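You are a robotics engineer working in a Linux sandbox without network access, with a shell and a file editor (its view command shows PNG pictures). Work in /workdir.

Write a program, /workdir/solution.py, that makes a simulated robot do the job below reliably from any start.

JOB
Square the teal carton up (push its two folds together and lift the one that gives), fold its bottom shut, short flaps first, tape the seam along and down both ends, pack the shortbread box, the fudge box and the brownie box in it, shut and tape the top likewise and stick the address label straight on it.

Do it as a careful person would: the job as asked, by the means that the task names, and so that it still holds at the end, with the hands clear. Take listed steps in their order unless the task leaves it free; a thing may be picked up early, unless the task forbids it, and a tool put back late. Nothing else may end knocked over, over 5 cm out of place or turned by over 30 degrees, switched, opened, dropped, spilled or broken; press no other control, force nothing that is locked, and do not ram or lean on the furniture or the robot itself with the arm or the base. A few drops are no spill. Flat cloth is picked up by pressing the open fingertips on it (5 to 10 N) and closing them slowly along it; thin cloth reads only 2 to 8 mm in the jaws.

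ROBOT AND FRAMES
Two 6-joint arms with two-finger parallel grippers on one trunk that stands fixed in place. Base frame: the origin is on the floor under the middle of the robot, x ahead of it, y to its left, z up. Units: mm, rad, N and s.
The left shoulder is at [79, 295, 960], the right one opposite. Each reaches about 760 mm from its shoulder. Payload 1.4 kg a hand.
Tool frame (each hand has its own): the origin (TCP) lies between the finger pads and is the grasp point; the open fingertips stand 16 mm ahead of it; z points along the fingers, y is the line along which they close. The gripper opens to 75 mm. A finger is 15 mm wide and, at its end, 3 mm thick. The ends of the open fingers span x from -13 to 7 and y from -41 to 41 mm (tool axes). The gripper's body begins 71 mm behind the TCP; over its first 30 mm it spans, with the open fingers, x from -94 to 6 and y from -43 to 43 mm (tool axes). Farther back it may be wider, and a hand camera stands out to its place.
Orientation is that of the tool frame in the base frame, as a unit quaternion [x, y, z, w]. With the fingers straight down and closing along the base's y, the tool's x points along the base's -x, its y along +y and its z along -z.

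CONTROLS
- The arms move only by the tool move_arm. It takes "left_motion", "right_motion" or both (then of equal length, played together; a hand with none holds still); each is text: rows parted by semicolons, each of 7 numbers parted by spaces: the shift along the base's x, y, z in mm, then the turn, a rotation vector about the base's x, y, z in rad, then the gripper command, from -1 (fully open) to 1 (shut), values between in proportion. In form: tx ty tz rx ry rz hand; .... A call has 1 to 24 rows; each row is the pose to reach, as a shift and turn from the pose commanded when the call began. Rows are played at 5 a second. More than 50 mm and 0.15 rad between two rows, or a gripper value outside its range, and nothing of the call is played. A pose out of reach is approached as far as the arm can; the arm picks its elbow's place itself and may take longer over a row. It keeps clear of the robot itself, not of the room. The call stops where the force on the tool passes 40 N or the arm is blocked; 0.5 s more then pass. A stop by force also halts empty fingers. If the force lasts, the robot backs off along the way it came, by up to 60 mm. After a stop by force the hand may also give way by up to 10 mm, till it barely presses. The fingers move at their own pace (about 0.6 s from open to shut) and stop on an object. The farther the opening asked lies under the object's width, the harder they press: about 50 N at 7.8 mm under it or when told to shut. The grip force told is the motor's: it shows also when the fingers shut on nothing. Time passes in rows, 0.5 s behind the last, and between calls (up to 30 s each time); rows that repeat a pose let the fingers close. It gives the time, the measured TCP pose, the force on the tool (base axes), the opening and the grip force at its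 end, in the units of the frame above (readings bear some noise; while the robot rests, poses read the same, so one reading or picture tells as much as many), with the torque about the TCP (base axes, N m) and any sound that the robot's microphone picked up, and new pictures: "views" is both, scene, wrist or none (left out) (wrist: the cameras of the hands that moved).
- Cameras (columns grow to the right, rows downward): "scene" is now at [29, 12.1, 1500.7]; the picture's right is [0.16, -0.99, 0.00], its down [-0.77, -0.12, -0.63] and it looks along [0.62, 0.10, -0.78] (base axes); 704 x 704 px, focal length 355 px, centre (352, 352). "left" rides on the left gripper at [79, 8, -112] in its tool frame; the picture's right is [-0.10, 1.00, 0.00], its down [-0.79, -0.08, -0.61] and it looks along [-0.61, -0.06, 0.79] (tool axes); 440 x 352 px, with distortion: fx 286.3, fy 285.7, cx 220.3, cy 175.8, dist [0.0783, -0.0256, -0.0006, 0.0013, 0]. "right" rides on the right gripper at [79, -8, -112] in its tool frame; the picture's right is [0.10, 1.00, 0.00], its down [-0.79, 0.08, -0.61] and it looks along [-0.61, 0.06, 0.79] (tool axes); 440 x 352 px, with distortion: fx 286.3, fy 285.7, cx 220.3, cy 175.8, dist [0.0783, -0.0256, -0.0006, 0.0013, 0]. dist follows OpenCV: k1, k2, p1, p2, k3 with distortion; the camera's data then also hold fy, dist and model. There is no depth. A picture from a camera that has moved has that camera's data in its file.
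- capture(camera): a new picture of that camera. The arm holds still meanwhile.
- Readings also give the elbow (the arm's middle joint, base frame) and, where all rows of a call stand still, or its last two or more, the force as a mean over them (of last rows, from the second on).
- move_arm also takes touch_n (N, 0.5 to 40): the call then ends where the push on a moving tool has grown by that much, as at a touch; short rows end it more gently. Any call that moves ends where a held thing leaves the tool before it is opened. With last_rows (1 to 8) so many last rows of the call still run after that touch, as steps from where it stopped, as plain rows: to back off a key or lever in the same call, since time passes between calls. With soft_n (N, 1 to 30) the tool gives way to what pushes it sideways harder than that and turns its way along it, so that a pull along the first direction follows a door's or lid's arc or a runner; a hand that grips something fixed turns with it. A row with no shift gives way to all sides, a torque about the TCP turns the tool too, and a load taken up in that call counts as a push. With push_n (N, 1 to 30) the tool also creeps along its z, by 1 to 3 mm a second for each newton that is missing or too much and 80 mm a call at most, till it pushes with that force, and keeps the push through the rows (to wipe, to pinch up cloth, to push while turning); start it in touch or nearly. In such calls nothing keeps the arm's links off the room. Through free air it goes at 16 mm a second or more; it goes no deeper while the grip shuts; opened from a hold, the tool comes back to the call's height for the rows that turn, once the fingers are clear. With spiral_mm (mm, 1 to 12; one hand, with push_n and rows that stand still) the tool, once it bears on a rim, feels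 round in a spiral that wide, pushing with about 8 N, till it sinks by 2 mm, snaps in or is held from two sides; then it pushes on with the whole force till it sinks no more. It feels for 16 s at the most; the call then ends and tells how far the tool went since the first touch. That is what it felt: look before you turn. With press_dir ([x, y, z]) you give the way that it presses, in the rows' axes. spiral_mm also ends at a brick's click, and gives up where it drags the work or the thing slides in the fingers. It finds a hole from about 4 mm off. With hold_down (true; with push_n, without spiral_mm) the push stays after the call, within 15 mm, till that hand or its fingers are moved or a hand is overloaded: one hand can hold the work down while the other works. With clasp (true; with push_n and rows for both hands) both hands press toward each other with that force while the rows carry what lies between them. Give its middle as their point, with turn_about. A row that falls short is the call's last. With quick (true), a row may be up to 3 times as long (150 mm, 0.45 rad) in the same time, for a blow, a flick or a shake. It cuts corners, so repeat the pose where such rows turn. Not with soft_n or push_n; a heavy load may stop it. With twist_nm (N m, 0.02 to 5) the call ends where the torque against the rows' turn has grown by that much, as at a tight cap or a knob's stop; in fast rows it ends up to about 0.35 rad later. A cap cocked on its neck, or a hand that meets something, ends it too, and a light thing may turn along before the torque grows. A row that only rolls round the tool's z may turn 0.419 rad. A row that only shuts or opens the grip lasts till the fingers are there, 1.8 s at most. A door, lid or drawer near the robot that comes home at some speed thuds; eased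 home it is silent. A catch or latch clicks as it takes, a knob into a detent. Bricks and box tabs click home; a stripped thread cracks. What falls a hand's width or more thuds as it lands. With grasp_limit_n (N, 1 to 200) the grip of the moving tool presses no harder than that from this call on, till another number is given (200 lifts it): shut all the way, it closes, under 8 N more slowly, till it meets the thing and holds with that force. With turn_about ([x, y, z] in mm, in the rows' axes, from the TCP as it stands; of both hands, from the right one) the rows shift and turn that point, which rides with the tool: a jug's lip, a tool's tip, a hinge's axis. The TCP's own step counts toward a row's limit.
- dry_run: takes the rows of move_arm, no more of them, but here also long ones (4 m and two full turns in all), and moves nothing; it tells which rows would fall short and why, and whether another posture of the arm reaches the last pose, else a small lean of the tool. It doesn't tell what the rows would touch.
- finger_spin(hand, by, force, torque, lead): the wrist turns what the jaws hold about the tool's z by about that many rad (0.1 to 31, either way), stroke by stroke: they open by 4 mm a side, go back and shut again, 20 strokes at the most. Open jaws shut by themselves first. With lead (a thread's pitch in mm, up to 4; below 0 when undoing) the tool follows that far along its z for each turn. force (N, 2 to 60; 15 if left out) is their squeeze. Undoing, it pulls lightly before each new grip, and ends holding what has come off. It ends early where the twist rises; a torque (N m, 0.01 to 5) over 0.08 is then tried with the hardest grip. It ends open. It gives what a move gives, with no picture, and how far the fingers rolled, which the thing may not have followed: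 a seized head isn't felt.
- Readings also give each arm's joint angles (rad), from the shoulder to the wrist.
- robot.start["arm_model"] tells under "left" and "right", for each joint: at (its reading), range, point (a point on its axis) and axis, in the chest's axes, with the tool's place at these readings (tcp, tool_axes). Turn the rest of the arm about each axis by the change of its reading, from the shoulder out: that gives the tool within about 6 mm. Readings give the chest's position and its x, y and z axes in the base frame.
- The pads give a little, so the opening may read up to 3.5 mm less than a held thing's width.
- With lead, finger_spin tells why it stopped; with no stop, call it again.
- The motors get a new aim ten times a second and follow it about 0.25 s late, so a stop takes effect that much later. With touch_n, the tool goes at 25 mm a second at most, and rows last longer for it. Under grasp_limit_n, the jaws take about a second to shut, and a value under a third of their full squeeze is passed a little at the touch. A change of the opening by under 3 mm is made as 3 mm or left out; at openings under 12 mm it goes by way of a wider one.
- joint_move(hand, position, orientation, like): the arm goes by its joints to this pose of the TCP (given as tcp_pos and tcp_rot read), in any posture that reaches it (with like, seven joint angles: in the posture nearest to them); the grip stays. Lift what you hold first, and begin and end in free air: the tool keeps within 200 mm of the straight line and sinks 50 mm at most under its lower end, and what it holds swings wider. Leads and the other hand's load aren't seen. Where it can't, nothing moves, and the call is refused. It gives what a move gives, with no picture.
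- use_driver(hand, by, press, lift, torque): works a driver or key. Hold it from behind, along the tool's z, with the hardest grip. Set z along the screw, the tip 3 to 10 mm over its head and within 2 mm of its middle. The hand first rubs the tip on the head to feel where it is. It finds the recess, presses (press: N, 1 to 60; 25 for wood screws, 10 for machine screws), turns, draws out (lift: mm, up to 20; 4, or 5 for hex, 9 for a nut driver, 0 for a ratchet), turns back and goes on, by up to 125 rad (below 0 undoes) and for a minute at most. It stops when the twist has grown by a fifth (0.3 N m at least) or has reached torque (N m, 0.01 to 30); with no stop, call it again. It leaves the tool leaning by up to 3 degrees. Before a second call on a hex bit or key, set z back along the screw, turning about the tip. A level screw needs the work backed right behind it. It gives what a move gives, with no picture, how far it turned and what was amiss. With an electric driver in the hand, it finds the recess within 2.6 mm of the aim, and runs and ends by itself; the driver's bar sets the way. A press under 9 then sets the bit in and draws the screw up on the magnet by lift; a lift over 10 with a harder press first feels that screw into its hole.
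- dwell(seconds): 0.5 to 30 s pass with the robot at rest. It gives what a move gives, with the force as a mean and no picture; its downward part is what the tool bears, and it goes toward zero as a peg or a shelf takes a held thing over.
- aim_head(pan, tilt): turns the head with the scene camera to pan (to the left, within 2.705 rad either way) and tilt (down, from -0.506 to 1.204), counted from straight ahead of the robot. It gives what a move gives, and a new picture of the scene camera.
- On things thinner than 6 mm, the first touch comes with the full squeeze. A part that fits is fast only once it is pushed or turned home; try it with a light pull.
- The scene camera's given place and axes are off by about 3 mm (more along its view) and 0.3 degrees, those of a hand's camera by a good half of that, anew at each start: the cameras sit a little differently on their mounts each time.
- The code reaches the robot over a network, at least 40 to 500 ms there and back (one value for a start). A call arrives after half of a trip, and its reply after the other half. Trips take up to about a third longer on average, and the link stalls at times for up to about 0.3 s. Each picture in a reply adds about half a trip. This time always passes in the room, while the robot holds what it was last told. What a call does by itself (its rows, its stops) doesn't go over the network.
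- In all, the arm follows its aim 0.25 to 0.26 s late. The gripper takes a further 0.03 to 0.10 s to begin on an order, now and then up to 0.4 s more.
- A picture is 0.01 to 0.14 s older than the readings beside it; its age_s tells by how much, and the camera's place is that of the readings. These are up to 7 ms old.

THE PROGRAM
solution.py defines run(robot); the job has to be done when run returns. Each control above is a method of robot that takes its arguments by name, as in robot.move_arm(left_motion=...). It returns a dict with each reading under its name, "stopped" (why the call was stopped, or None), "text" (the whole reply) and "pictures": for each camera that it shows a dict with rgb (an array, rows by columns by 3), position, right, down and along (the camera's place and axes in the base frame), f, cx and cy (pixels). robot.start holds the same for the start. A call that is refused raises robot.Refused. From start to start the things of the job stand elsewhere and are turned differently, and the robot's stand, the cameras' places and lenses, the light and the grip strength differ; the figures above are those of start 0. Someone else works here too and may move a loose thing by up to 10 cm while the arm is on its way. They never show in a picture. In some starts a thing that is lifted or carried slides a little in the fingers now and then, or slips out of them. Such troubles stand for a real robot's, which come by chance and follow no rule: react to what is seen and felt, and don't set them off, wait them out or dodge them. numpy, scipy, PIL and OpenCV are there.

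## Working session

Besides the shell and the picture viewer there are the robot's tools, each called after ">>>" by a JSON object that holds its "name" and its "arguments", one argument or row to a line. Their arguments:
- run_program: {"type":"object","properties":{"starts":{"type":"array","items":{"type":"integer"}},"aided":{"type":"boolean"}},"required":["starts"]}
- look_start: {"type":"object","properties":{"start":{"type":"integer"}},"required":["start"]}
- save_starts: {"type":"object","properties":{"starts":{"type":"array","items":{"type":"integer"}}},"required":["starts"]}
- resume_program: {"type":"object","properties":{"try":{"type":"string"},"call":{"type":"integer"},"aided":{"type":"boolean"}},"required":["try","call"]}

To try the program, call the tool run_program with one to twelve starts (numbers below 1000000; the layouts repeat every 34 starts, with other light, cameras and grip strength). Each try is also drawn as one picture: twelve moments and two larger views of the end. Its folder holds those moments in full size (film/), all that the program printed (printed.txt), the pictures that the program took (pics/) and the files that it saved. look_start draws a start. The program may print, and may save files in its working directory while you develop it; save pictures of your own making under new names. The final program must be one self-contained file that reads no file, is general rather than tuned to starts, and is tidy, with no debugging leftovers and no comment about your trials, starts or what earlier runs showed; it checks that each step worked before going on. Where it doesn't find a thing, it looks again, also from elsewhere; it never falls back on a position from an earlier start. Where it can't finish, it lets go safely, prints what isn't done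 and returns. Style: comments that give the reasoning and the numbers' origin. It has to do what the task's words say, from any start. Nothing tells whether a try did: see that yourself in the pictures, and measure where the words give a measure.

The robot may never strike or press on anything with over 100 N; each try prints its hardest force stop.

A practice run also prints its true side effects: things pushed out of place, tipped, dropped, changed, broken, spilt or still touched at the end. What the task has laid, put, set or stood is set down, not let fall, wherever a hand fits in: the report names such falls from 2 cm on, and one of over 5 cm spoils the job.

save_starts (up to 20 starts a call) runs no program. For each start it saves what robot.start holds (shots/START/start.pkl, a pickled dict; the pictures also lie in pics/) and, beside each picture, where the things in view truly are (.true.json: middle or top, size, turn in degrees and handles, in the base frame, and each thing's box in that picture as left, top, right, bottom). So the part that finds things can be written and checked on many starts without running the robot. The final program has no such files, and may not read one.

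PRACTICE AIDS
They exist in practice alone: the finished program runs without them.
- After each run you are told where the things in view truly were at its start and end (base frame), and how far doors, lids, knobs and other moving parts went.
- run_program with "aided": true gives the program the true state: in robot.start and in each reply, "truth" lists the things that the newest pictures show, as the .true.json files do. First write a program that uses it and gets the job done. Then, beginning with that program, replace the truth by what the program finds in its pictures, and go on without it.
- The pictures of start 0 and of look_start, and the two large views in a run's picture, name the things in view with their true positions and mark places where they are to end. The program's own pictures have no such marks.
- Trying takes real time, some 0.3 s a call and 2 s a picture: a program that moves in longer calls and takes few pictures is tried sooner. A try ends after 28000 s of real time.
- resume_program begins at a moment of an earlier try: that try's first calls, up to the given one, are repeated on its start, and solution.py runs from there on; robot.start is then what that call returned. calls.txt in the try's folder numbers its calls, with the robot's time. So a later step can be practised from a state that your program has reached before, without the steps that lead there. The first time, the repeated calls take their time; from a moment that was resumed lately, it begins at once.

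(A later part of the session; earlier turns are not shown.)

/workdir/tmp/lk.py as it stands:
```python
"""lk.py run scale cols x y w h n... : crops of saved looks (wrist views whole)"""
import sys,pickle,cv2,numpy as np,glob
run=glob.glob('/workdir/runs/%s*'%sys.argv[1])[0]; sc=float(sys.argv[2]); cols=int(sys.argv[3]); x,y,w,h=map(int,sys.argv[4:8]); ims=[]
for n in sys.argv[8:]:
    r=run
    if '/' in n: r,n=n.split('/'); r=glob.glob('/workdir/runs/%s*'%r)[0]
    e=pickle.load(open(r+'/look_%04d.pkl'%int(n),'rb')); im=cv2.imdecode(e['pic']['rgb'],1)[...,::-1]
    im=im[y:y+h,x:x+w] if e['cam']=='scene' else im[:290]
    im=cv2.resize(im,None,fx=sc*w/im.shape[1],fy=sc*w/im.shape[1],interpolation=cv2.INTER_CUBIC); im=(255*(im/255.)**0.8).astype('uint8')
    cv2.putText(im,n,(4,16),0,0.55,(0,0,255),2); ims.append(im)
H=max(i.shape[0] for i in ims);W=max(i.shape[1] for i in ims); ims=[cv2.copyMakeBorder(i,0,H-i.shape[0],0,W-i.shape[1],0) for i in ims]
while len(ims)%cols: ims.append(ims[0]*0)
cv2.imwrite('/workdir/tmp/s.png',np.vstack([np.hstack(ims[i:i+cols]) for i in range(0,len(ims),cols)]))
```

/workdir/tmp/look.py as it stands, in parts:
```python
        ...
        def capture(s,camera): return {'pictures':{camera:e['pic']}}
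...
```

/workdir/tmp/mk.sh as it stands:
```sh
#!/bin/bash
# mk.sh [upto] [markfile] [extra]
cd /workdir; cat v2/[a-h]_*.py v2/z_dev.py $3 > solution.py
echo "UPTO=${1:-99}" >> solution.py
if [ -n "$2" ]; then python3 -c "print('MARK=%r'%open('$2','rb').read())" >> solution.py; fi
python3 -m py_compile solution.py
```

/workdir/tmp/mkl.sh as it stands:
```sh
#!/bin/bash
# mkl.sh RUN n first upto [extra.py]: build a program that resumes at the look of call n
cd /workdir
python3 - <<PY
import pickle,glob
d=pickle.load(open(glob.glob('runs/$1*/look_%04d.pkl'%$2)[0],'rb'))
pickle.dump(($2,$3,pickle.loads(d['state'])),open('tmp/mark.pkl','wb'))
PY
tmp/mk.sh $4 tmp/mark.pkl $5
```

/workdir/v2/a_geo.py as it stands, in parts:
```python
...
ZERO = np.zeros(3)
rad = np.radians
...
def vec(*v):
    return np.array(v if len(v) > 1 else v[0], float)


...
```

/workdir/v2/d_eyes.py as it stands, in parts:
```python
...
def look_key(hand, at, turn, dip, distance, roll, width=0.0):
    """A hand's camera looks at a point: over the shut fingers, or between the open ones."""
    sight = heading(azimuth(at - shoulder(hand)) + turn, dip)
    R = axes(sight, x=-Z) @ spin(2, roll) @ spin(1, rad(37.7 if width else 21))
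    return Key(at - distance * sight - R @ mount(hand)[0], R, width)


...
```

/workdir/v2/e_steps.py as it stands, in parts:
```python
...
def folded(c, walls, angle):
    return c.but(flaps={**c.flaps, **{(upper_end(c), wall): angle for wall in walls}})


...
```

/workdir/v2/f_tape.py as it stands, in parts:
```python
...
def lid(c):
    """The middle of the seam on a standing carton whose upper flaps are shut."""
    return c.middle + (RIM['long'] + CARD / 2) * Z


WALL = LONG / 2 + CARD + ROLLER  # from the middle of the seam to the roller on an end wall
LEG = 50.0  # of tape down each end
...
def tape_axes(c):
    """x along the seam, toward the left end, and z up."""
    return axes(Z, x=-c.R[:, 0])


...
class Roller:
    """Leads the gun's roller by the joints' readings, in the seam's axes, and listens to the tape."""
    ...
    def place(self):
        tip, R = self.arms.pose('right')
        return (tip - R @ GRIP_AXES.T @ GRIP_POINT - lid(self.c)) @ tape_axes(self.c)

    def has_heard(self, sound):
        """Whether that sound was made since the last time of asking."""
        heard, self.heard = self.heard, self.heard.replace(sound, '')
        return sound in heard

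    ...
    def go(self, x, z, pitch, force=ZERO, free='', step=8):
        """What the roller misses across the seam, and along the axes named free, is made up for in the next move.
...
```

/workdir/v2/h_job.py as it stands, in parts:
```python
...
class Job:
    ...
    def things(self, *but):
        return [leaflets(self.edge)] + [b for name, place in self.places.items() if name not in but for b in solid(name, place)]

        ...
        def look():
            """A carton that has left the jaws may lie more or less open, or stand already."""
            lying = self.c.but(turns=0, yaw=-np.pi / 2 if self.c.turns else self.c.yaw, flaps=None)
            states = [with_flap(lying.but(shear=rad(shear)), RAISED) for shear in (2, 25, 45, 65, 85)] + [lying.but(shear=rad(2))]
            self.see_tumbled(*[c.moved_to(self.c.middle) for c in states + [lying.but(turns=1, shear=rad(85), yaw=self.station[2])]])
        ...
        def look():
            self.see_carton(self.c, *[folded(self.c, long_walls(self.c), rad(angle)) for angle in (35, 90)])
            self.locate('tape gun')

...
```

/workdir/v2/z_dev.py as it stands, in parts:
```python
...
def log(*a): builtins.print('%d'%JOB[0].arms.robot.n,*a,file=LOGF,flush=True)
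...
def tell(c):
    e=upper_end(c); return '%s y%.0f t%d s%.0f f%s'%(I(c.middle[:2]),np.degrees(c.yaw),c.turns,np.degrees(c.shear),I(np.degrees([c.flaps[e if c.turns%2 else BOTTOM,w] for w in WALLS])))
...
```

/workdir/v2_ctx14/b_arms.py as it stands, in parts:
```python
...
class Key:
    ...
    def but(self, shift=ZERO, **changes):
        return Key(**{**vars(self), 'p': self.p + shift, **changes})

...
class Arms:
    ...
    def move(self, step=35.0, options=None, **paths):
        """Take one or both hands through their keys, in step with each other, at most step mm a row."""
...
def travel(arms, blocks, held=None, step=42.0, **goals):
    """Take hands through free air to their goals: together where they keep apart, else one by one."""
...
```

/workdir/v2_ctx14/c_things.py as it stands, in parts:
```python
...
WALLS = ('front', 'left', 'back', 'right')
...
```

```bash
cd /workdir; cat v2/e_steps.py | sed -n 1,340p
```

```text
# ------------------------------------------------------------ squaring up

def flap_hand(c, dip, skew, side):
    """The right hand pointing along the back wall's bottom flap when that is raised by dip.

    Its camera is on the right, unless the carton is turned so far left that the wrist can't roll there.
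    """
    along = c.R @ vec(0, np.cos(dip), -np.sin(dip))
    return axes(along * np.cos(skew) - c.R[:, 0] * np.sin(skew), x=c.R[:, 0] * side)


def lower_finger(p, R, width, force=ZERO):
    """The key that puts the tip of the lower finger at p."""
    return Key(p + R[:, 1] * np.sign(R[2, 1]) * width / 2, R, width, force)


PRY_X = -77.0  # along the back wall's flap, from its middle: here the front wall's flap lies flat beneath it, 5 mm lower
GRIP_X, GRIP_REACH = -10.0, 25.0


def crease(c, x=GRIP_X):
    return c.at(*(c.rise + (x, -RIM['long'], CARD / 2)))


def raised(c, dip):
    """Unit vectors out along the back wall's bottom flap, and off its outer face."""
    return c.R @ vec(0, -np.cos(dip), np.sin(dip)), c.R @ vec(0, np.sin(dip), np.cos(dip))


def flap_edge(c, angle, x=PRY_X):
    out, off = raised(c, angle)
    return crease(c, x) + FLAP * out - CARD / 2 * off


def flap_key(c, dip, skew, side, x=GRIP_X, reach=GRIP_REACH, width=0.0):
    return Key(crease(c, x) + reach * raised(c, dip)[0], flap_hand(c, dip, skew, side), width)


def pick_flap_keys(c, v, side):
    """The left hand holds the flat carton down; the right lifts the upper flap's edge, bends it and takes it."""
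    turn, dip, lift, x, y = v
    z = heading(turn, dip)
    hold = Key(c.at(x, y, CARD), axes(z, y=cross(Z, z)), 75)
    R = flap_hand(c, lift, 0, side)
    right = [lower_finger(flap_edge(c, 0) + 12 * c.R[:, 1] + 60 * Z, R, PRY_WIDTH)]
    right += [lower_finger(flap_edge(c, angle) + 5 * R[:, 2], R, PRY_WIDTH, 5 * Z + 2.5 * c.R[:, 1]) for angle in (0, rad(35))]
    right += [flap_key(c, angle, 0, side, PRY_X, 55).but(torque=-LONG_NM * c.R[:, 0]) for angle in (lift, rad(60))]
    right += [flap_key(c, lift, 0, side, PRY_X, reach, 44) for reach in (55, 84)]
    return {'left': [hold.but(60 * Z)] + [hold.but(force=-HOLD_N * Z - c.R[:, 1])] * 6, 'right': right}


def entry_keys(c, lift, skew, side):
    """The jaws slide over the raised flap, and close in as they near the table."""
    now = -c.flaps[BOTTOM, 'back']
    way = (now, 92, 50), (now, 68, 50), (0.8 * now + 0.2 * lift, 48, 40), ((now + lift) / 2, GRIP_REACH, 22), (lift, GRIP_REACH, 0)
    return [flap_key(c, angle, skew, side, reach=reach, width=width).but(R=flap_hand(c, lift, skew, side)) for angle, reach, width in way]


RAISED, ENOUGH = rad(34), rad(22)  # how far the flap stays up after prying, and how far it has to for the jaws
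HOLD_N = 13.0
PRY_WIDTH = 36.0
LONG_NM = 0.4


def swing_stages(c, v):
    """The carton as the left fold is pushed toward the right one and that rises."""
    shears = np.linspace(max(c.shear, rad(4)), rad(104), 11)
    parts = np.clip(shears / rad(80) - 0.3, 0, 1)
    shifts = np.outer(parts - parts[0], c.R @ vec(v[5], v[6], 0))
    return [c.but(x=c.x + x, y=c.y + y, shear=shear) for shear, (x, y, _) in zip(shears, shifts)]


def swing_keys(c, v, side):
    turn, dip0, dip1, lift, skew = v[:5]
    left, right = [], []
    for now in swing_stages(c, v):
        wall = c.R @ now.rise / SHORT
        push = (5 - 1.1 * now.shear) * cross(c.R[:, 1], wall)
        z = heading(turn, dip0 + (dip1 - dip0) * min(1, now.shear / rad(80)))
        left.append(Key(now.at(-LONG / 2, -20, 0) + 28 * wall - 5 * unit(push), axes(z, x=cross(z, Z)), 0, push))
        key = flap_key(now, lift, skew, side)
        right.append(key.but(force=-push, torque=cross(left[-1].p - key.p, -push) / 1000))
    return {'left': left, 'right': right}


def overbend_stages(c):
    return [c.but(shear=s) for s in np.linspace(c.shear, rad(135), 4)]


def overbend_keys(c, lift, skew, side):
    keys = []
    for now in overbend_stages(c):
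        key, force = flap_key(now, lift, skew, side), -5 * Z - c.R[:, 0] * (now.shear < rad(125))
        keys.append(key.but(force=force, torque=cross(now.at(-70, -RIM['long'], 0) - key.p, force) / 1000))
    return keys


def with_flap(c, dip):
    return c.but(flaps={**c.flaps, (BOTTOM, 'back'): -dip})


def camera_side(c):
    return 1 if inverse('right', crease(c), flap_hand(c, rad(55), 0, 1))[1] > 0.15 else -1


def plan_pry(c, things):
    def margins(v):
        keys = pick_flap_keys(c, v, camera_side(c))
        # Held far to the side of the wedge the carton would turn, held far behind it, tip up.
        return np.r_[rate(keys, things, table=False), 24 + v[3] / 3, 22 - v[4] / 2, 90 - 85 * v[2]]
    v, margin = best(margins, [*rad([-100, 46, 45]), 20, -10], [*rad([-115, 44, 35]), -30, -30], [*rad([-40, 85, 55]), 25, 20])
    return pick_flap_keys(c, v, camera_side(c)), v[2], margin


def plan_swing(c, things):
    side = camera_side(c)

    def margins(v):
        stages = swing_stages(c, v)
        keys = {h: k[::2] for h, k in swing_keys(c, v, side).items()}
        bent = overbend_stages(stages[-1])
        walls = np.vstack([s.panels()[name].corners() for s in bent[1::2] for name in ('left', (TOP, 'left'), (BOTTOM, 'left'))])
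        return np.r_[rate(keys, things, lambda i: [stages[2 * i].panels()[n] for n in ('left', (BOTTOM, 'left'), (BOTTOM, 'front'))], 35),
                     rate({'right': entry_keys(c, *v[3:5], side)[:1] + overbend_keys(stages[-1], *v[3:5], side)[1::2]}, things),
                     min(b.distance(walls).min() for b in things), v[5] - 25, 50 - abs(v[6]) / 2]
    swing, margin = best(margins, [*rad([-70, 70, 42, 35, 0]), 70, 0], [*rad([-100, 38, 28, 28, -30]), 0, 0], [*rad([-35, 85, 70, 50, 30]), 100, 40])
    return swing, side, margin


# ------------------------------------------------------------- standing up

def hanging(c, key):
    """Corners of a carton held by its flap, in the tool's axes."""
    return (np.vstack([b.corners() for b in c.blocks()]) - key.p) @ key.R


def stand_keys(c, key, to, dip, skew, side):
    """Half a turn of the wrist swings the carton from lying to hanging by its flap, with that end up."""
    flap = with_flap(to, 0.7 * dip).panels()[BOTTOM, 'back']
    along = -flap.R[:, 1]
    R = axes(along * np.cos(skew) - to.R[:, 0] * np.sin(skew), x=to.R[:, 0] * side)
    end = Key(flap.at(0, GRIP_REACH - FLAP / 2, 0) + GRIP_X * to.R[:, 0], R)
    corners = np.vstack([hanging(with_flap(c, dip), key), hanging(with_flap(c, dip - rad(25)), key)])
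    q0, q1 = solve('right', [key, end])[0]
    keys = [key.but(25 * Z)]
    for part in np.linspace(0, 1, 9):
        R = forward('right', q0 + (q1 - q0) * part)[1]
        p = key.p + (end.p - key.p) * part
        p[2] = TABLE + 20 - (corners @ R[2]).min()
        keys.append(Key(p, R, 0, Z))
    return keys + [end.but(force=-2 * Z)], corners


# ------------------------------------------------------------ turning over

CLASP = 7.0  # N; the carton weighs 1 N, and still swivels freely between two fingertips at this force
PIVOT = vec(0, 0, -50)  # where the short walls are clasped, from their middle in the carton's own axes


def clasp_key(c, hand, pivot, v):
    """A corner of the shut fingertips on the short wall on the hand's own side."""
    turn, dip, roll = v[:3] if hand == 'left' else v[3:]
    inward = SIDE[hand] * c.R[:, 0]
    z = heading(azimuth(inward) + turn, dip)
    R = axes(z, y=cross(Z, z)) @ spin(2, roll)
    return Key(pivot - (LONG / 2 + CARD) * inward + R @ (np.clip(inward @ R * 3, -1, 1) * (7, 3, 0)), R, 0, CLASP * inward)


def lay_down_keys(c, to, v):
    """Lifted between two fingertips near its front wall, the carton tilts onto its back wall by its own weight.

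    The edge on which it tilts is 180 mm from the fingertips, and hardly leaves the table. One that lies already is only moved.
    """
    start, end = [now.middle + now.R @ PIVOT for now in (c, to)]
    over = vec(*(end - 30 * cross(Z, to.R[:, 0]))[:2], TABLE + 192) if c.turns == 1 else end + 8 * Z
    paths = {}
    for hand in HANDS:
        keys = [clasp_key(now, hand, p, v) for now, p in ((c, start), (to, over), (to, end - 3 * Z))]
        first, last = [[k.but(-gap * unit(k.force), force=ZERO) for gap in (25, 0)] for k in keys[::2]]
        paths[hand] = first + [keys[0], keys[1].but(weight=0.5), keys[2]] + last[::-1]
    return paths


def plan_lay_down(c, to, things):
    # The ends of the carton sweep discs about the fingertips, which the hands keep off.
    def margins(_, v):
        keys = {h: [k[i] for i in (0, 2, 3, 4, 6)] for h, k in lay_down_keys(c, to, v).items()}
        middles = (keys['left'][i].p / 2 + keys['right'][i].p / 2 for i in range(5))
        swept = [[Block(m, spin(2, now.yaw), (LONG + 2 * CARD, 300, 300))] for m, now in zip(middles, (c, c, to, to, to))]
        slant = [abs(k[1].R[:, :2].T @ unit(k[1].force)).min() for k in keys.values()]
        return np.r_[rate(keys, things, swept.__getitem__, 30), 150 * min(slant)]
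    firsts = [[0.3, 0.55, 0, -1.0, 0.65, roll] for roll in (0.4, 1.0, 1.6)]
    _, v, margin = best_of(margins, [(None, first, [-0.7, 0.2, -1.8, -1.4, 0.2, -1.8], [0.7, 1.0, 1.8, 0.3, 1.2, 1.8]) for first in firsts], 150)
    return lay_down_keys(c, to, v), margin


def upright_keys(c, to, name, v, side):
    """A lying carton is taken by its upper flap, turned just above the table and stood on it.

    A level hand would have its wrist on the robot's plate, so it begins with a part of the turn.
    """
    aside, skew, begun = v
    grip = grip_key(c, name, c.flaps[name], 44, aside, skew, side)
    corners = np.vstack([b.corners() for b in c.blocks()]) - c.middle
    keys = []
    for part in np.linspace(begun, 1, 7):
        turn = from_vector(part * to_vector(to.R @ c.R.T))
        middle = vec(*(c.middle + part * (to.middle - c.middle))[:2], TABLE + 14 - (corners @ turn[2]).min())
        keys.append(Key(middle + turn @ (grip.p - c.middle), turn @ grip.R, weight=1.0, centre=(c.middle - grip.p) @ grip.R))
    first, last = grip.but(R=keys[0].R, width=50), keys[-1].but(-14 * Z, weight=0, width=30)
    entry = first.but(45 * c.panels()[name].R[:, 1] - 15 * grip.R[:, 2])
    return [entry, first, first.but(8 * Z, width=0)] + keys + [last.but(width=0, force=-1.5 * Z), last, last.but(70 * Z)]


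def plan_upright(c, to, things):
    name = TOP, 'front'
    others = [[b for panel, b in now.panels().items() if panel != name] for now in (c, to)]

    def margins(way, v):
        keys = upright_keys(c, to, name, v, way[1])
        return np.r_[rate({way[0]: keys[:2] + keys[-2:]}, things, lambda i: others[i // 2], 30), rate({way[0]: keys[3:10:2]}, things), 45 - 100 * v[2]]
    ranges = [([aside * s, -skew * s, 0.15], [-50, min(0, -1.1 * s), 0], [50, max(0, -1.1 * s), 0.24]) for s in (1, -1) for aside, skew in ((20, 0.6), (0, 0.9))]
    (hand, side), v, margin = best_of(margins, [((h, s), *r) for h in HANDS for s in (1, -1) for r in ranges], 50)
    return hand, upright_keys(c, to, name, v, side), margin, v


# ---------------------------------------------------------------- folding

def long_walls(c):
    """Of a standing carton, the wall toward the robot and the one away from it."""
    return ('front', 'back') if c.turns == 1 else ('back', 'front')


def folded(c, walls, angle):
    return c.but(flaps={**c.flaps, **{(upper_end(c), wall): angle for wall in walls}})


def on_flap(c, wall, angle, reach, aside):
    """A point on the outer face of an upper flap that is folded by angle, and the face's normal."""
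    flap = folded(c, [wall], angle).panels()[upper_end(c), wall]
    across = c.R[:, 0] if wall in ('front', 'back') else cross(Z, c.R[:, 0])
    return flap.at(0, reach - FLAP / 2, CARD / 2) + aside * across, flap.R[:, 2]


def grip_key(c, name, angle, reach, aside, skew, side):
    """The fingers on both faces of a flap that is folded by angle, pointing at its crease."""
    flap = c.but(flaps={**c.flaps, name: angle}).panels()[name]
    across, along = flap.R[:, 0], flap.R[:, 1]
    R = axes(across * np.sin(skew) - along * np.cos(skew), x=across * side)
    return Key(flap.at(aside, reach - FLAP / 2, 0), R)


def bend_keys(c, wall, v, side):
    """A flap is bent by turning the hand that grips it: that puts no sideways force on the light carton."""
    aside, skew, end = v
    name, short = (upper_end(c), wall), wall in HANDS
    keys = [grip_key(c, name, angle, 52, aside, skew, side) for angle in np.linspace(c.flaps[name], end, 6)]
    hinge = unit(cross(*[c.but(flaps={**c.flaps, name: a}).panels()[name].R[:, 1] for a in (0, 1)]))
    rest = grip_key(c, name, 0.58 * end, 52, aside, skew, side)
    # Enough weight is put on the wall below for the crease's torque not to tip the carton.
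    down, wall_top = -(2.5 if short else 5) * Z, c.panels()[wall].middle
    torque = (SHORT_NM if short else LONG_NM) * hinge
    return ([keys[0].but(-55 * keys[0].R[:, 2], width=40), keys[0].but(width=40), keys[0]]
            + [k.but(force=down, torque=torque + (not short) * cross(wall_top - k.p, down) / 1000) for k in keys[1:]]
            + [rest, rest.but(width=30), rest.but(-55 * rest.R[:, 2], width=30)])


def plan_bend(c, wall, things, rounds=80):
    others = [b for name, b in c.panels().items() if name != (upper_end(c), wall)]
    if wall in HANDS:
        ranges = [([-30 * skew, skew, rad(48)], [-30, -0.9, rad(42)], [30, 0.9, rad(60)]) for skew in (-0.6, 0, 0.6)]
    else:  # a long flap is taken by a corner, so far askew that the gripper's body passes beyond the other one's end
        ranges = [([84 * s, -1.2 * s, rad(75)], [84 * s, min(-1.14 * s, -1.5 * s), rad(74)], [84 * s, max(-1.14 * s, -1.5 * s), rad(76)]) for s in (1, -1)]

    def margins(way, v):
        keys = bend_keys(c, wall, v, way[1])
        return np.r_[rate({way[0]: [keys[i] for i in (0, 1, 5, 6, 7)]}, things, lambda i: others, 30), (v[2] - rad(25)) * 80]
    (hand, side), v, margin = best_of(margins, [((h, s), *r) for h in HANDS for s in (1, -1) for r in ranges], rounds)
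    return hand, side, margin, v


SHORT_NM = 0.25
LEVER = 55.0
OVERBENT = rad(142)  # a flap springs back to 0.6 of the angle at which it was held


def short_key(c, hand, angle, push, v, lever=LEVER):
    """A fingertip on the short flap on the hand's own side."""
    turn0, turn1, dip0, dip1, roll, aside = v[:6] if hand == 'left' else v[6:]
    inward, part = SIDE[hand] * c.R[:, 0], np.clip((angle - rad(30)) / (OVERBENT - rad(30)), 0, 1)
    p, normal = on_flap(c, hand, angle, lever, aside)
    z = heading(azimuth(inward) + SIDE[hand] * (turn0 + (turn1 - turn0) * part), dip0 + (dip1 - dip0) * part)
    R = axes(z, x=-inward) @ spin(2, SIDE[hand] * roll)
    # The flap trails the aim, and a push that leans toward the crease would slide the tip there.
    way = -on_flap(c, hand, angle - rad(18), lever, aside)[1]
    # In a carton that has sprung out of square the flaps would land on the long walls' rims: they are steered between them.
    steer = np.clip((np.pi / 2 - c.shear) / rad(10), 0, 0.55) * np.interp(angle, rad([50, 75, 115, 135]), (0, 1, 1, 0))
    return Key(p + R @ (np.clip(normal @ R * 3, -1, 1) * (7, 3, 0)), R, 0, push * (way + steer * cross(Z, inward)))


def short_state(c, hand, tip):
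    """How far a short flap is folded if this fingertip lies on it, and how far from the crease that is."""
    inward = SIDE[hand] * c.R[:, 0]
    offset = tip - c.middle + (LONG + CARD) / 2 * inward - RIM['short'] * Z
    return np.arctan2(offset @ inward, offset[2]) + 5 / LEVER, np.hypot(offset @ inward, offset[2])


def plan_short(c, things, rounds=300):
    """Both short flaps are pushed in at once, so that the light carton stays where it is."""
    fixed = [b for name, b in c.panels().items() if name in HANDS or name in ((upper_end(c), 'front'), (upper_end(c), 'back'))]

    def margins(v):
        keys = {h: [short_key(c, h, a, SHORT_NM * 1000 / LEVER, v) for a in (rad(30), rad(70), rad(105), OVERBENT)] for h in HANDS}
        return np.r_[rate(keys, things, lambda i: fixed, 15), [10 + 100 * solve(h, [short_key(c, h, 0, 0, v)])[2][0] for h in HANDS]]
    # The first guesses come from a long search for cartons at the station.
    first = [-0.1, -0.1, 0.61, 1.19, 1.6, 10, 1.19, 0.7, 0.61, 1.12, -0.5, 7] if c.turns == 1 else [-0.1, -0.5, 0.61, 1.15, 1.64, 10, 1, 0.57, 0.93, 1.08, -0.5, 10]
    return best(margins, first, [-0.5, -0.6, rad(35), rad(62), -0.6, -30] * 2, [1.3, 1.5, rad(70), rad(88), 1.7, 15] * 2, rounds)


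def drag_keys(c, to, wall, v, side):
    """A standing carton is drawn to another place by one of its upper flaps."""
    name = upper_end(c), wall
    stages = [c.but(yaw=c.yaw + (to.yaw - c.yaw) * part).moved_to(c.middle + (to.middle - c.middle) * part) for part in np.linspace(0, 1, 5)]
    keys = [grip_key(now, name, c.flaps[name], 40, *v, side) for now in stages]
    first, last = keys[0].but(width=40), keys[-1].but(width=30)
    return [first.but(-65 * first.R[:, 2]), first, keys[0]] + [k.but(5 * Z) for k in keys] + [keys[-1], last, last.but(-65 * last.R[:, 2])], stages


def plan_drag(c, to, things, rounds=40):
    def margins(way, v):
        hand, wall, side = way
        keys, stages = drag_keys(c, to, wall, v, side)
        others = [[b for name, b in now.panels().items() if name != (upper_end(c), wall)] for now in stages[::4]]
        return rate({hand: [keys[i] for i in (0, 1, -2, -1)]}, things, lambda i: others[i // 2], 30)
    ways = [(h, w, s) for h in HANDS for w in WALLS for s in (1, -1) if abs(c.flaps[upper_end(c), w]) < rad(50)]
    (hand, wall, side), v, margin = best_of(margins, [(way, [0, 0], [-25, -0.7], [25, 0.7]) for way in ways], rounds)
    return hand, drag_keys(c, to, wall, v, side)[0], margin, v
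```

```bash
cd /workdir; cat > tmp/x2.py <<'E'
SK=[12,9,6,4,2,0,-2]
def prelude(job):
    self=job; arms=job.arms
    c=folded(self.c,WALLS,np.pi/2); log(tell(c))
    roller=Roller(arms,c); first=rad(85)
    for s in SK:
        roller.skew=rad(s); log('skew',s)
        try:
            for gap in (15,6): roller.go(-WALL-gap,-LEG,first,free='xz')
            roller.go(-WALL,-LEG,first,3.5*X,'z'); start=roller.place()[0]
            roller.go(start,-25,first,3.5*X,'z')
            arms.robot.capture(camera='scene'); t=TRUTH['red tape gun']; log('gun',{k:v for k,v in t.items() if k not in('box','name')})
            if roller.has_heard('rip'): break
            roller.go(-WALL-15,-25,first)
        except Trouble as e: log(e)
E
tmp/mkl.sh 101_start37 252 4 4 tmp/x2.py
```

```text
(no output)
```

>>> {"name": "resume_program", "arguments": {
  "try": "101_start37",
  "call": 252,
  "aided": true
}}

```text
start 37: the program ran to its end; ended at 756 s after 43 calls; force stops 0; side effects: oc carton back bottom is still touched; oc carton front bottom is still touched; oc gun is still touched; picture: runs/102_start37/film.png
truly, at the start (base frame, mm): teal carton middle [375.0, -205.0, 742.0], turned -90.0 degrees; shortbread box middle [281.0, -4.0, 759.0], turned 100.0 degrees; teal carton inside top [330.0, -205.0, 818.0], turned -90.0 degrees; fudge box middle [406.0, -51.0, 756.0], turned -8.0 degrees; brownie box middle [560.0, -170.0, 758.0], turned -90.0 degrees; address label middle [493.0, 45.0, 815.0], turned -90.0 degrees; swirl lollipop middle [348.0, 318.0, 779.0], turned -90.0 degrees; swirl lollipop middle [348.0, 258.0, 779.0], turned -90.0 degrees; teal carton front bottom flap middle [286.0, -205.0, 742.0], turned to 0.0 degrees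 (shut 90.0, open 0.0); peppermint stick middle [301.0, 258.0, 772.0], turned 0.0 degrees; teal carton left bottom flap middle [290.0, -175.0, 748.0], turned to 0.0 degrees (shut 90.0, open 0.0); teal carton back bottom flap middle [286.0, -355.0, 751.0], turned to 0.0 degrees (shut 90.0, open 0.0); gingerbread roof middle [455.0, 324.0, 792.0], turned 0.0 degrees; teal carton left wall middle [375.0, -175.0, 748.0], turned to 2.0 degrees (shut 90.0, open 0.0); teal carton back wall middle [375.0, -355.0, 751.0], turned to 178.0 degrees (shut 90.0, open 0.0); gingerbread roof middle [455.0, 280.0, 792.0], turned 0.0 degrees
truly, at the end (base frame, mm): red tape gun middle [601.0, -333.0, 1041.0], turned 60.0 degrees; carton leaflet middle [706.0, -230.0, 873.0], turned -88.0 degrees; window handle middle [879.0, -494.0, 1327.0], turned to 0.0 degrees (shut 0.0, open 90.0)
truly, parts that move: teal carton front bottom flap turns from 90 (shut) to 0 (open) degrees: 0 at the start, 0 to 90.3 on the way, 90.3 at the end; teal carton left bottom flap turns from 90 (shut) to 0 (open) degrees: 0 at the start, 0 to 90.1 on the way, 90.1 at the end; teal carton back bottom flap turns from 90 (shut) to 0 (open) degrees: 0 at the start, 0 to 90.3 on the way, 90.3 at the end; teal carton left wall turns from 90 (shut) to 0 (open) degrees: 2 at the start, 2 to 2 on the way, 2 at the end; teal carton back wall turns from 90 (shut) to 0 (open) degrees: 178 at the start, 89.9 to 178 on the way, 90.1 at the end; teal carton back top flap turns from 90 (shut) to 0 (open) degrees: 1 at the start, 1 to 1.4 on the way, 1.1 at the end; window handle turns from 0 (shut) to 90 (open) degrees: 0 at the start, 0 to 0 on the way, 0 at the end; teal carton right bottom flap turns from 90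 (shut) to 0 (open) degrees: 86.2 at the start, 86.2 to 90.1 on the way, 90 at the end
```

```bash
cd /workdir; cat runs/102_start37/log.txt | cut -c1-220
```

```text
252 489,-167 y-56 t1 s90 f90,90,90,90
252 skew 12
253   roll -135,-50,85 -135,0,-50
254   roll -126,-50,85 -129,-1,-49
255   roll -120,-50,85 -113,5,-50
256   roll -113,-25,85 -112,0,-28
257 gun {'centre': [603.0, -313.0, 1032.0], 'size': [307.0, 125.0, 58.0], 'yaw': 84.0, 'tilt': 96, 'foot_top_z': [871.0, 1193.0], 'handles': [[590.0, -313.0, 1126.0]]}
258   roll -135,-25,85 -136,-2,-20
258 skew 9
259   roll -135,-50,85 -134,-1,-48
260   roll -126,-50,85 -127,0,-50
261   roll -120,-50,85 -112,2,-49
262   roll -112,-25,85 -112,0,-27
263 gun {'centre': [600.0, -315.0, 1033.0], 'size': [307.0, 125.0, 58.0], 'yaw': 83.0, 'tilt': 96, 'foot_top_z': [872.0, 1194.0], 'handles': [[587.0, -315.0, 1127.0]]}
264   roll -135,-25,85 -134,-1,-23
264 skew 6
265   roll -135,-50,85 -135,-2,-48
266   roll -126,-50,85 -127,0,-49
267   roll -120,-50,85 -110,2,-54
268   roll -110,-25,85 -109,0,-23
269 gun {'centre': [596.0, -315.0, 1037.0], 'size': [307.0, 125.0, 58.0], 'yaw': 78.0, 'tilt': 96, 'foot_top_z': [876.0, 1198.0], 'handles': [[583.0, -315.0, 1131.0]]}
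270   roll -135,-25,85 -136,-1,-22
270 skew 4
271   roll -135,-50,85 -135,0,-47
272   roll -126,-50,85 -125,0,-54
273   roll -120,-50,85 -109,2,-50
274   roll -109,-25,85 -107,0,-27
275 gun {'centre': [595.0, -316.0, 1033.0], 'size': [307.0, 125.0, 58.0], 'yaw': 79.0, 'tilt': 96, 'foot_top_z': [872.0, 1194.0], 'handles': [[582.0, -315.0, 1127.0]]}
276   roll -135,-25,85 -139,-3,-19
276 skew 2
277   roll -135,-50,85 -136,0,-46
278   roll -126,-50,85 -129,-1,-51
279   roll -120,-50,85 -108,2,-50
280   roll -108,-25,85 -106,-1,-26
281 gun {'centre': [592.0, -315.0, 1034.0], 'size': [307.0, 125.0, 58.0], 'yaw': 73.0, 'tilt': 96, 'foot_top_z': [873.0, 1195.0], 'handles': [[578.0, -314.0, 1128.0]]}
282   roll -135,-25,85 -136,-2,-22
282 skew 0
283   roll -135,-50,85 -134,0,-48
284   roll -126,-50,85 -127,0,-53
285   roll -120,-50,85 -106,1,-48
286   roll -106,-25,85 -105,-1,-25
287 gun {'centre': [590.0, -316.0, 1035.0], 'size': [307.0, 125.0, 58.0], 'yaw': 70.0, 'tilt': 96, 'foot_top_z': [875.0, 1196.0], 'handles': [[576.0, -314.0, 1129.0]]}
288   roll -135,-25,85 -132,1,-26
288 skew -2
289   roll -135,-50,85 -136,-1,-47
290   roll -126,-50,85 -127,0,-56
291   roll -120,-50,85 -106,1,-49
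292   roll -106,-25,85 -106,-2,-26
293 gun {'centre': [588.0, -317.0, 1034.0], 'size': [307.0, 125.0, 58.0], 'yaw': 67.0, 'tilt': 96, 'foot_top_z': [873.0, 1195.0], 'handles': [[575.0, -314.0, 1128.0]]}
294   roll -135,-25,85 -134,-1,-21
294 PRINT
```

View /workdir/runs/102_start37/film.png

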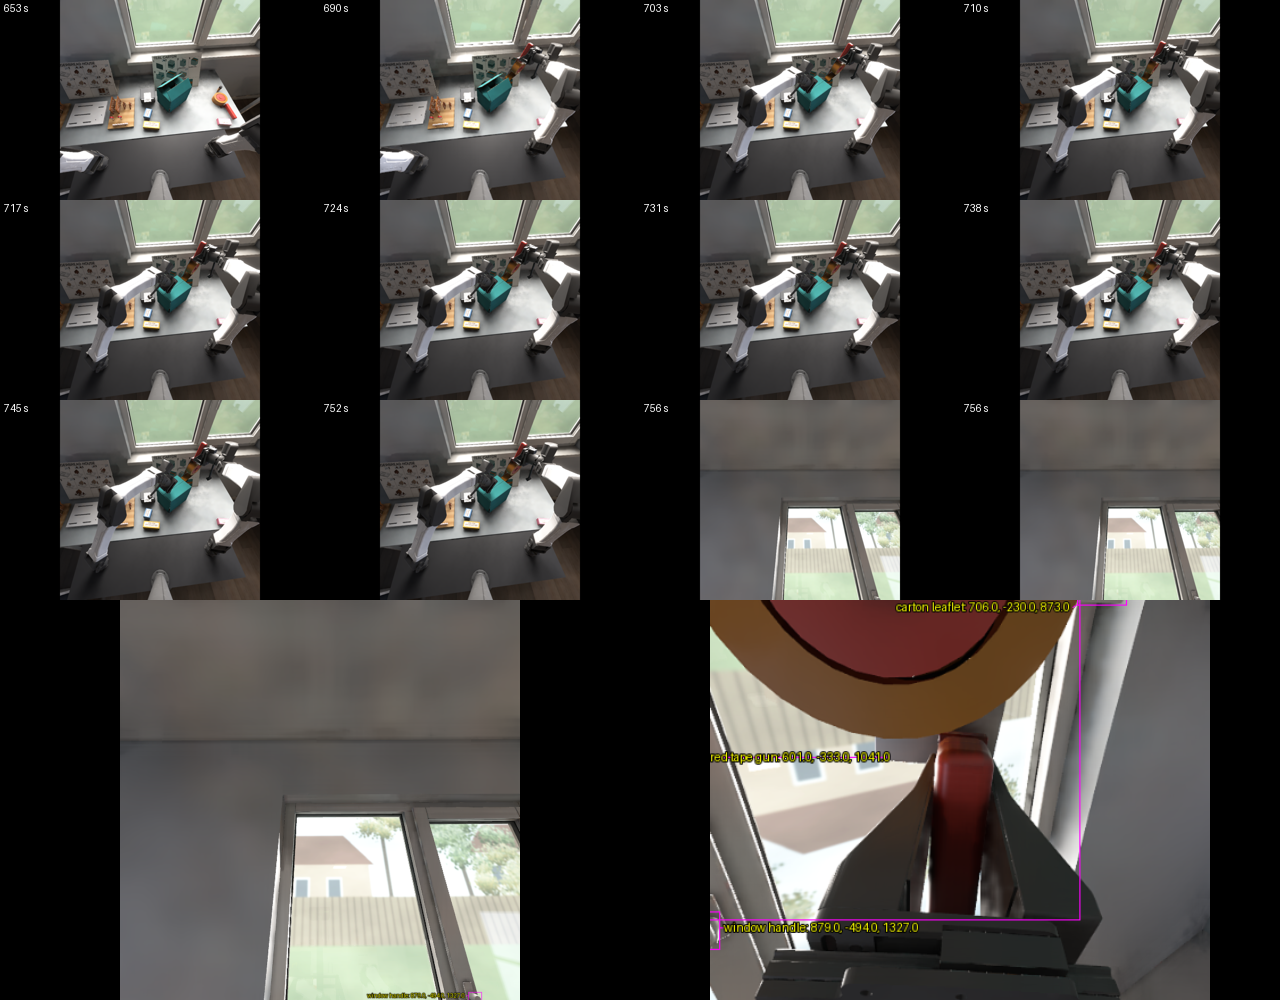

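```bash
cd /workdir; sed -n 228,262p runs/101_start37/calls.txt | cut -c1-150; echo; cat runs/098_start37/log.txt | cut -c1-150 | head -24; diff <(sed -n '/def take_gun/,/def run_tape/p' runs/098_start37/solution.py) <(sed -n '/def take_gun/,/def run_tape/p' runs/101_start37/solution.py)
```

```text
228 647.7 s move_arm
229 652.8 s move_arm
230 653.0 s capture
231 656.1 s move_arm
232 656.3 s capture
233 658.4 s move_arm
234 660.5 s move_arm
235 663.1 s move_arm
236 665.5 s move_arm
237 666.8 s move_arm
238 672.4 s move_arm
239 674.1 s move_arm
240 674.3 s capture
241 676.6 s move_arm
242 678.7 s move_arm
243 681.0 s move_arm
244 686.5 s move_arm
245 689.9 s move_arm
246 695.4 s move_arm
247 696.8 s move_arm
248 697.0 s capture
249 698.5 s move_arm
250 699.8 s move_arm
251 703.0 s move_arm
252 703.1 s capture
253 705.6 s move_arm
254 706.7 s move_arm
255 707.8 s move_arm
256 709.3 s move_arm
257 710.8 s move_arm
258 712.1 s move_arm
259 714.2 s move_arm
260 715.4 s move_arm
261 716.5 s move_arm
262 718.0 s move_arm

230 TAKE_GUN
230 PIVOT_GUN
230    plan_pivot 44,31,83,125,40
232   fit right 20 424,-573,6 1.00 0.64
232 again right tape gun 424,-573,6 true 410,-578,769,5
232    plan_pivot 46,31,83,125,40
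234   hold tape gun 21.8
240   fit right 20 361,-548,35 0.86 1.00
240 again right tape gun 361,-548,35 true 355,-552,769,34
242   hold tape gun 21.9
245   hold tape gun 21.9
245 SHUT_LONG
248   carton 15 0.89 489,-165 y-56 t1 s90 f42,90,41,90 true 488,-165 y-57 t1 s90 f43,86,41,86
252   carton 25 0.86 487,-160 y-56 t1 s90 f90,90,90,90 true 488,-164 y-57 t1 s90 f90,90,90,90
252   carton 25 0.74 487,-160 y-56 t1 s90 f39,90,90,90 true 488,-164 y-57 t1 s90 f90,90,90,90
252   carton 25 0.78 487,-159 y-56 t1 s90 f90,90,40,90 true 488,-164 y-57 t1 s90 f90,90,90,90
253   seam tip -9,11,-7 34.0 33.5
253 RUN_TAPE
254   roll -135,-50,85 -139,-1,-51
255   roll -126,-50,85 -125,0,-51
256   roll -120,-50,85 -113,2,-50  rip
257   roll -113,-25,85 -114,0,-25  rip
258   roll -113,-2,85 -104,-1,3
259   roll -114,-2,85 -112,0,5
28,30c28,30
<         shut = folded(self.c, WALLS, np.pi / 2)
<         seen, share = likeliest(self.eyes.look(), [shut] + [folded(shut, [wall], rad(40)) for wall in long_walls(shut)], 25, 0.1)
<         if share < 0.65 or seen.flaps != shut.flaps or abs(arms.pose('left')[0][2] - keys[-1].p[2] + 5) > 12:
---
>         view, sunk = self.eyes.look(), keys[-1].p[2] - arms.pose('left')[0][2]
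>         seen, share = fit_carton(view, folded(self.c, WALLS, np.pi / 2), 25, 0.1)
>         if share < 0.45 or abs(sunk - 5) > 12 or stands_up(view, seen) > 0.6:
```

```bash
cd /workdir; cat > tmp/x2.py <<'E'
def gunlog(job,c):
    job.arms.robot.capture(camera='scene'); t=TRUTH['red tape gun']; F=tape_axes(c)
    log('gun centre',((vec(t['centre'])-lid(c))@F).round(),'handle',((vec(t['handles'][0])-t['centre'])@F).round(),t['tilt'],t['foot_top_z'])
def prelude(job):
    self=job; arms=job.arms
    c=self.c=folded(self.c,WALLS,np.pi/2); log(tell(c))
    roller=Roller(arms,c); first=rad(85)
    gunlog(job,c)
    off=arms.goal['left'].but(force=ZERO); arms.move(10,left=[off,off.but(40*Z)])
    roller.go(-WALL-30,70,first,step=20); gunlog(job,c)
    at=lid(c)+tape_axes(c)@vec(-WALL-30,0,80)
    for turn,dip in ((0,0.3),(-0.3,0.0),(0.2,0.6)):
        try:
            key=look_key('left',at,turn,dip,190,0)
            travel(arms,self.things('tape gun'),left=key); self.eyes.look('left')
        except Trouble as e: log(e)
E
tmp/mkl.sh 101_start37 252 4 4 tmp/x2.py
```

```text
(no output)
```

>>> {"name": "resume_program", "arguments": {
  "try": "101_start37",
  "call": 252,
  "aided": true
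}}

```text
start 37: the program ran to its end; ended at 711 s after 5 calls; force stops 0; side effects: oc carton front bottom is still touched; oc gun is still touched; picture: runs/103_start37/film.png
truly, at the start (base frame, mm): teal carton middle [375.0, -205.0, 742.0], turned -90.0 degrees; shortbread box middle [281.0, -4.0, 759.0], turned 100.0 degrees; teal carton inside top [330.0, -205.0, 818.0], turned -90.0 degrees; fudge box middle [406.0, -51.0, 756.0], turned -8.0 degrees; brownie box middle [560.0, -170.0, 758.0], turned -90.0 degrees; address label middle [493.0, 45.0, 815.0], turned -90.0 degrees; swirl lollipop middle [348.0, 318.0, 779.0], turned -90.0 degrees; swirl lollipop middle [348.0, 258.0, 779.0], turned -90.0 degrees; teal carton front bottom flap middle [286.0, -205.0, 742.0], turned to 0.0 degrees (shut 90.0, open 0.0); peppermint stick middle [301.0, 258.0, 772.0], turned 0.0 degrees; teal carton left bottom flap middle [290.0, -175.0, 748.0], turned to 0.0 degrees (shut 90.0, open 0.0); teal carton back bottom flap middle [286.0, -355.0, 751.0], turned to 0.0 degrees (shut 90.0, open 0.0); gingerbread roof middle [455.0, 324.0, 792.0], turned 0.0 degrees; teal carton left wall middle [375.0, -175.0, 748.0], turned to 2.0 degrees (shut 90.0, open 0.0); teal carton back wall middle [375.0, -355.0, 751.0], turned to 178.0 degrees (shut 90.0, open 0.0); gingerbread roof middle [455.0, 280.0, 792.0], turned 0.0 degrees
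truly, at the end (base frame, mm): teal carton middle [558.0, -131.0, 866.0], turned 122.0 degrees; teal carton inside top [494.0, -172.0, 911.0], turned 122.0 degrees; teal carton right bottom flap middle [458.0, -115.0, 915.0], turned to 87.9 degrees (shut 90.0, open 0.0); red tape gun middle [612.0, -352.0, 1132.0], turned 67.0 degrees; teal carton front bottom flap middle [533.0, -147.0, 941.0], turned to 51.9 degrees (shut 90.0, open 0.0); teal carton back bottom flap middle [455.0, -200.0, 942.0], turned to 49.9 degrees (shut 90.0, open 0.0); teal carton right wall middle [437.0, -83.0, 866.0], turned to 91.0 degrees (shut 90.0, open 0.0); teal carton left bottom flap middle [530.0, -232.0, 915.0], turned to 87.8 degrees (shut 90.0, open 0.0); teal carton back wall middle [430.0, -216.0, 866.0], turned to 89.0 degrees (shut 90.0, open 0.0); teal carton left wall middle [551.0, -264.0, 866.0], turned to 91.0 degrees (shut 90.0, open 0.0); carton leaflet middle [710.0, -230.0, 873.0], turned -88.0 degrees; window handle middle [879.0, -494.0, 1327.0], turned to 0.0 degrees (shut 0.0, open 90.0)
truly, parts that move: teal carton front bottom flap turns from 90 (shut) to 0 (open) degrees: 0 at the start, 0 to 90.3 on the way, 51.9 at the end; teal carton left bottom flap turns from 90 (shut) to 0 (open) degrees: 0 at the start, 0 to 90.1 on the way, 87.8 at the end; teal carton back bottom flap turns from 90 (shut) to 0 (open) degrees: 0 at the start, 0 to 90.3 on the way, 49.9 at the end; teal carton left wall turns from 90 (shut) to 0 (open) degrees: 2 at the start, 2 to 91 on the way, 91 at the end; teal carton back wall turns from 90 (shut) to 0 (open) degrees: 178 at the start, 89 to 178 on the way, 89 at the end; teal carton right bottom flap turns from 90 (shut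) to 0 (open) degrees: 90.1 at the start, 87.9 to 90.1 on the way, 87.9 at the end; teal carton right wall turns from 90 (shut) to 0 (open) degrees: 89.9 at the start, 89.9 to 91 on the way, 91 at the end; teal carton right top flap turns from 90 (shut) to 0 (open) degrees: 0.2 at the start, 0.2 to 0.2 on the way, 0.2 at the end
```

```bash
cd /workdir; cat runs/103_start37/log.txt | cut -c1-220; ls runs/103_start37; python3 tmp/lk.py 103 1.3 2 0 0 440 352 $(ls runs/103_start37/look_* | sed 's/.*look_0*//;s/.pkl//')
```

```text
252 489,-167 y-56 t1 s90 f90,90,90,90
253 gun centre [-246.    3.   86.] handle [ 1. 11. 94.] 97 [841.0, 1169.0]
255   roll -150,70,85 -152,0,71
256 gun centre [-222.    2.  213.] handle [10. 10. 94.] 97 [971.0, 1292.0]
256 a pose is out of the left arm's reach
256 a pose is out of the left arm's reach
256 a pose is out of the left arm's reach
256 PRINT
calls.txt
film
film.png
log.txt
pics
printed.txt
solution.pyls: cannot access 'runs/103_start37/look_*': No such file or directory
Traceback (most recent call last):
  File "/workdir/tmp/lk.py", line 11, in <module>
    H=max(i.shape[0] for i in ims);W=max(i.shape[1] for i in ims); ims=[cv2.copyMakeBorder(i,0,H-i.shape[0],0,W-i.shape[1],0) for i in ims]
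ValueError: max() iterable argument is empty
```

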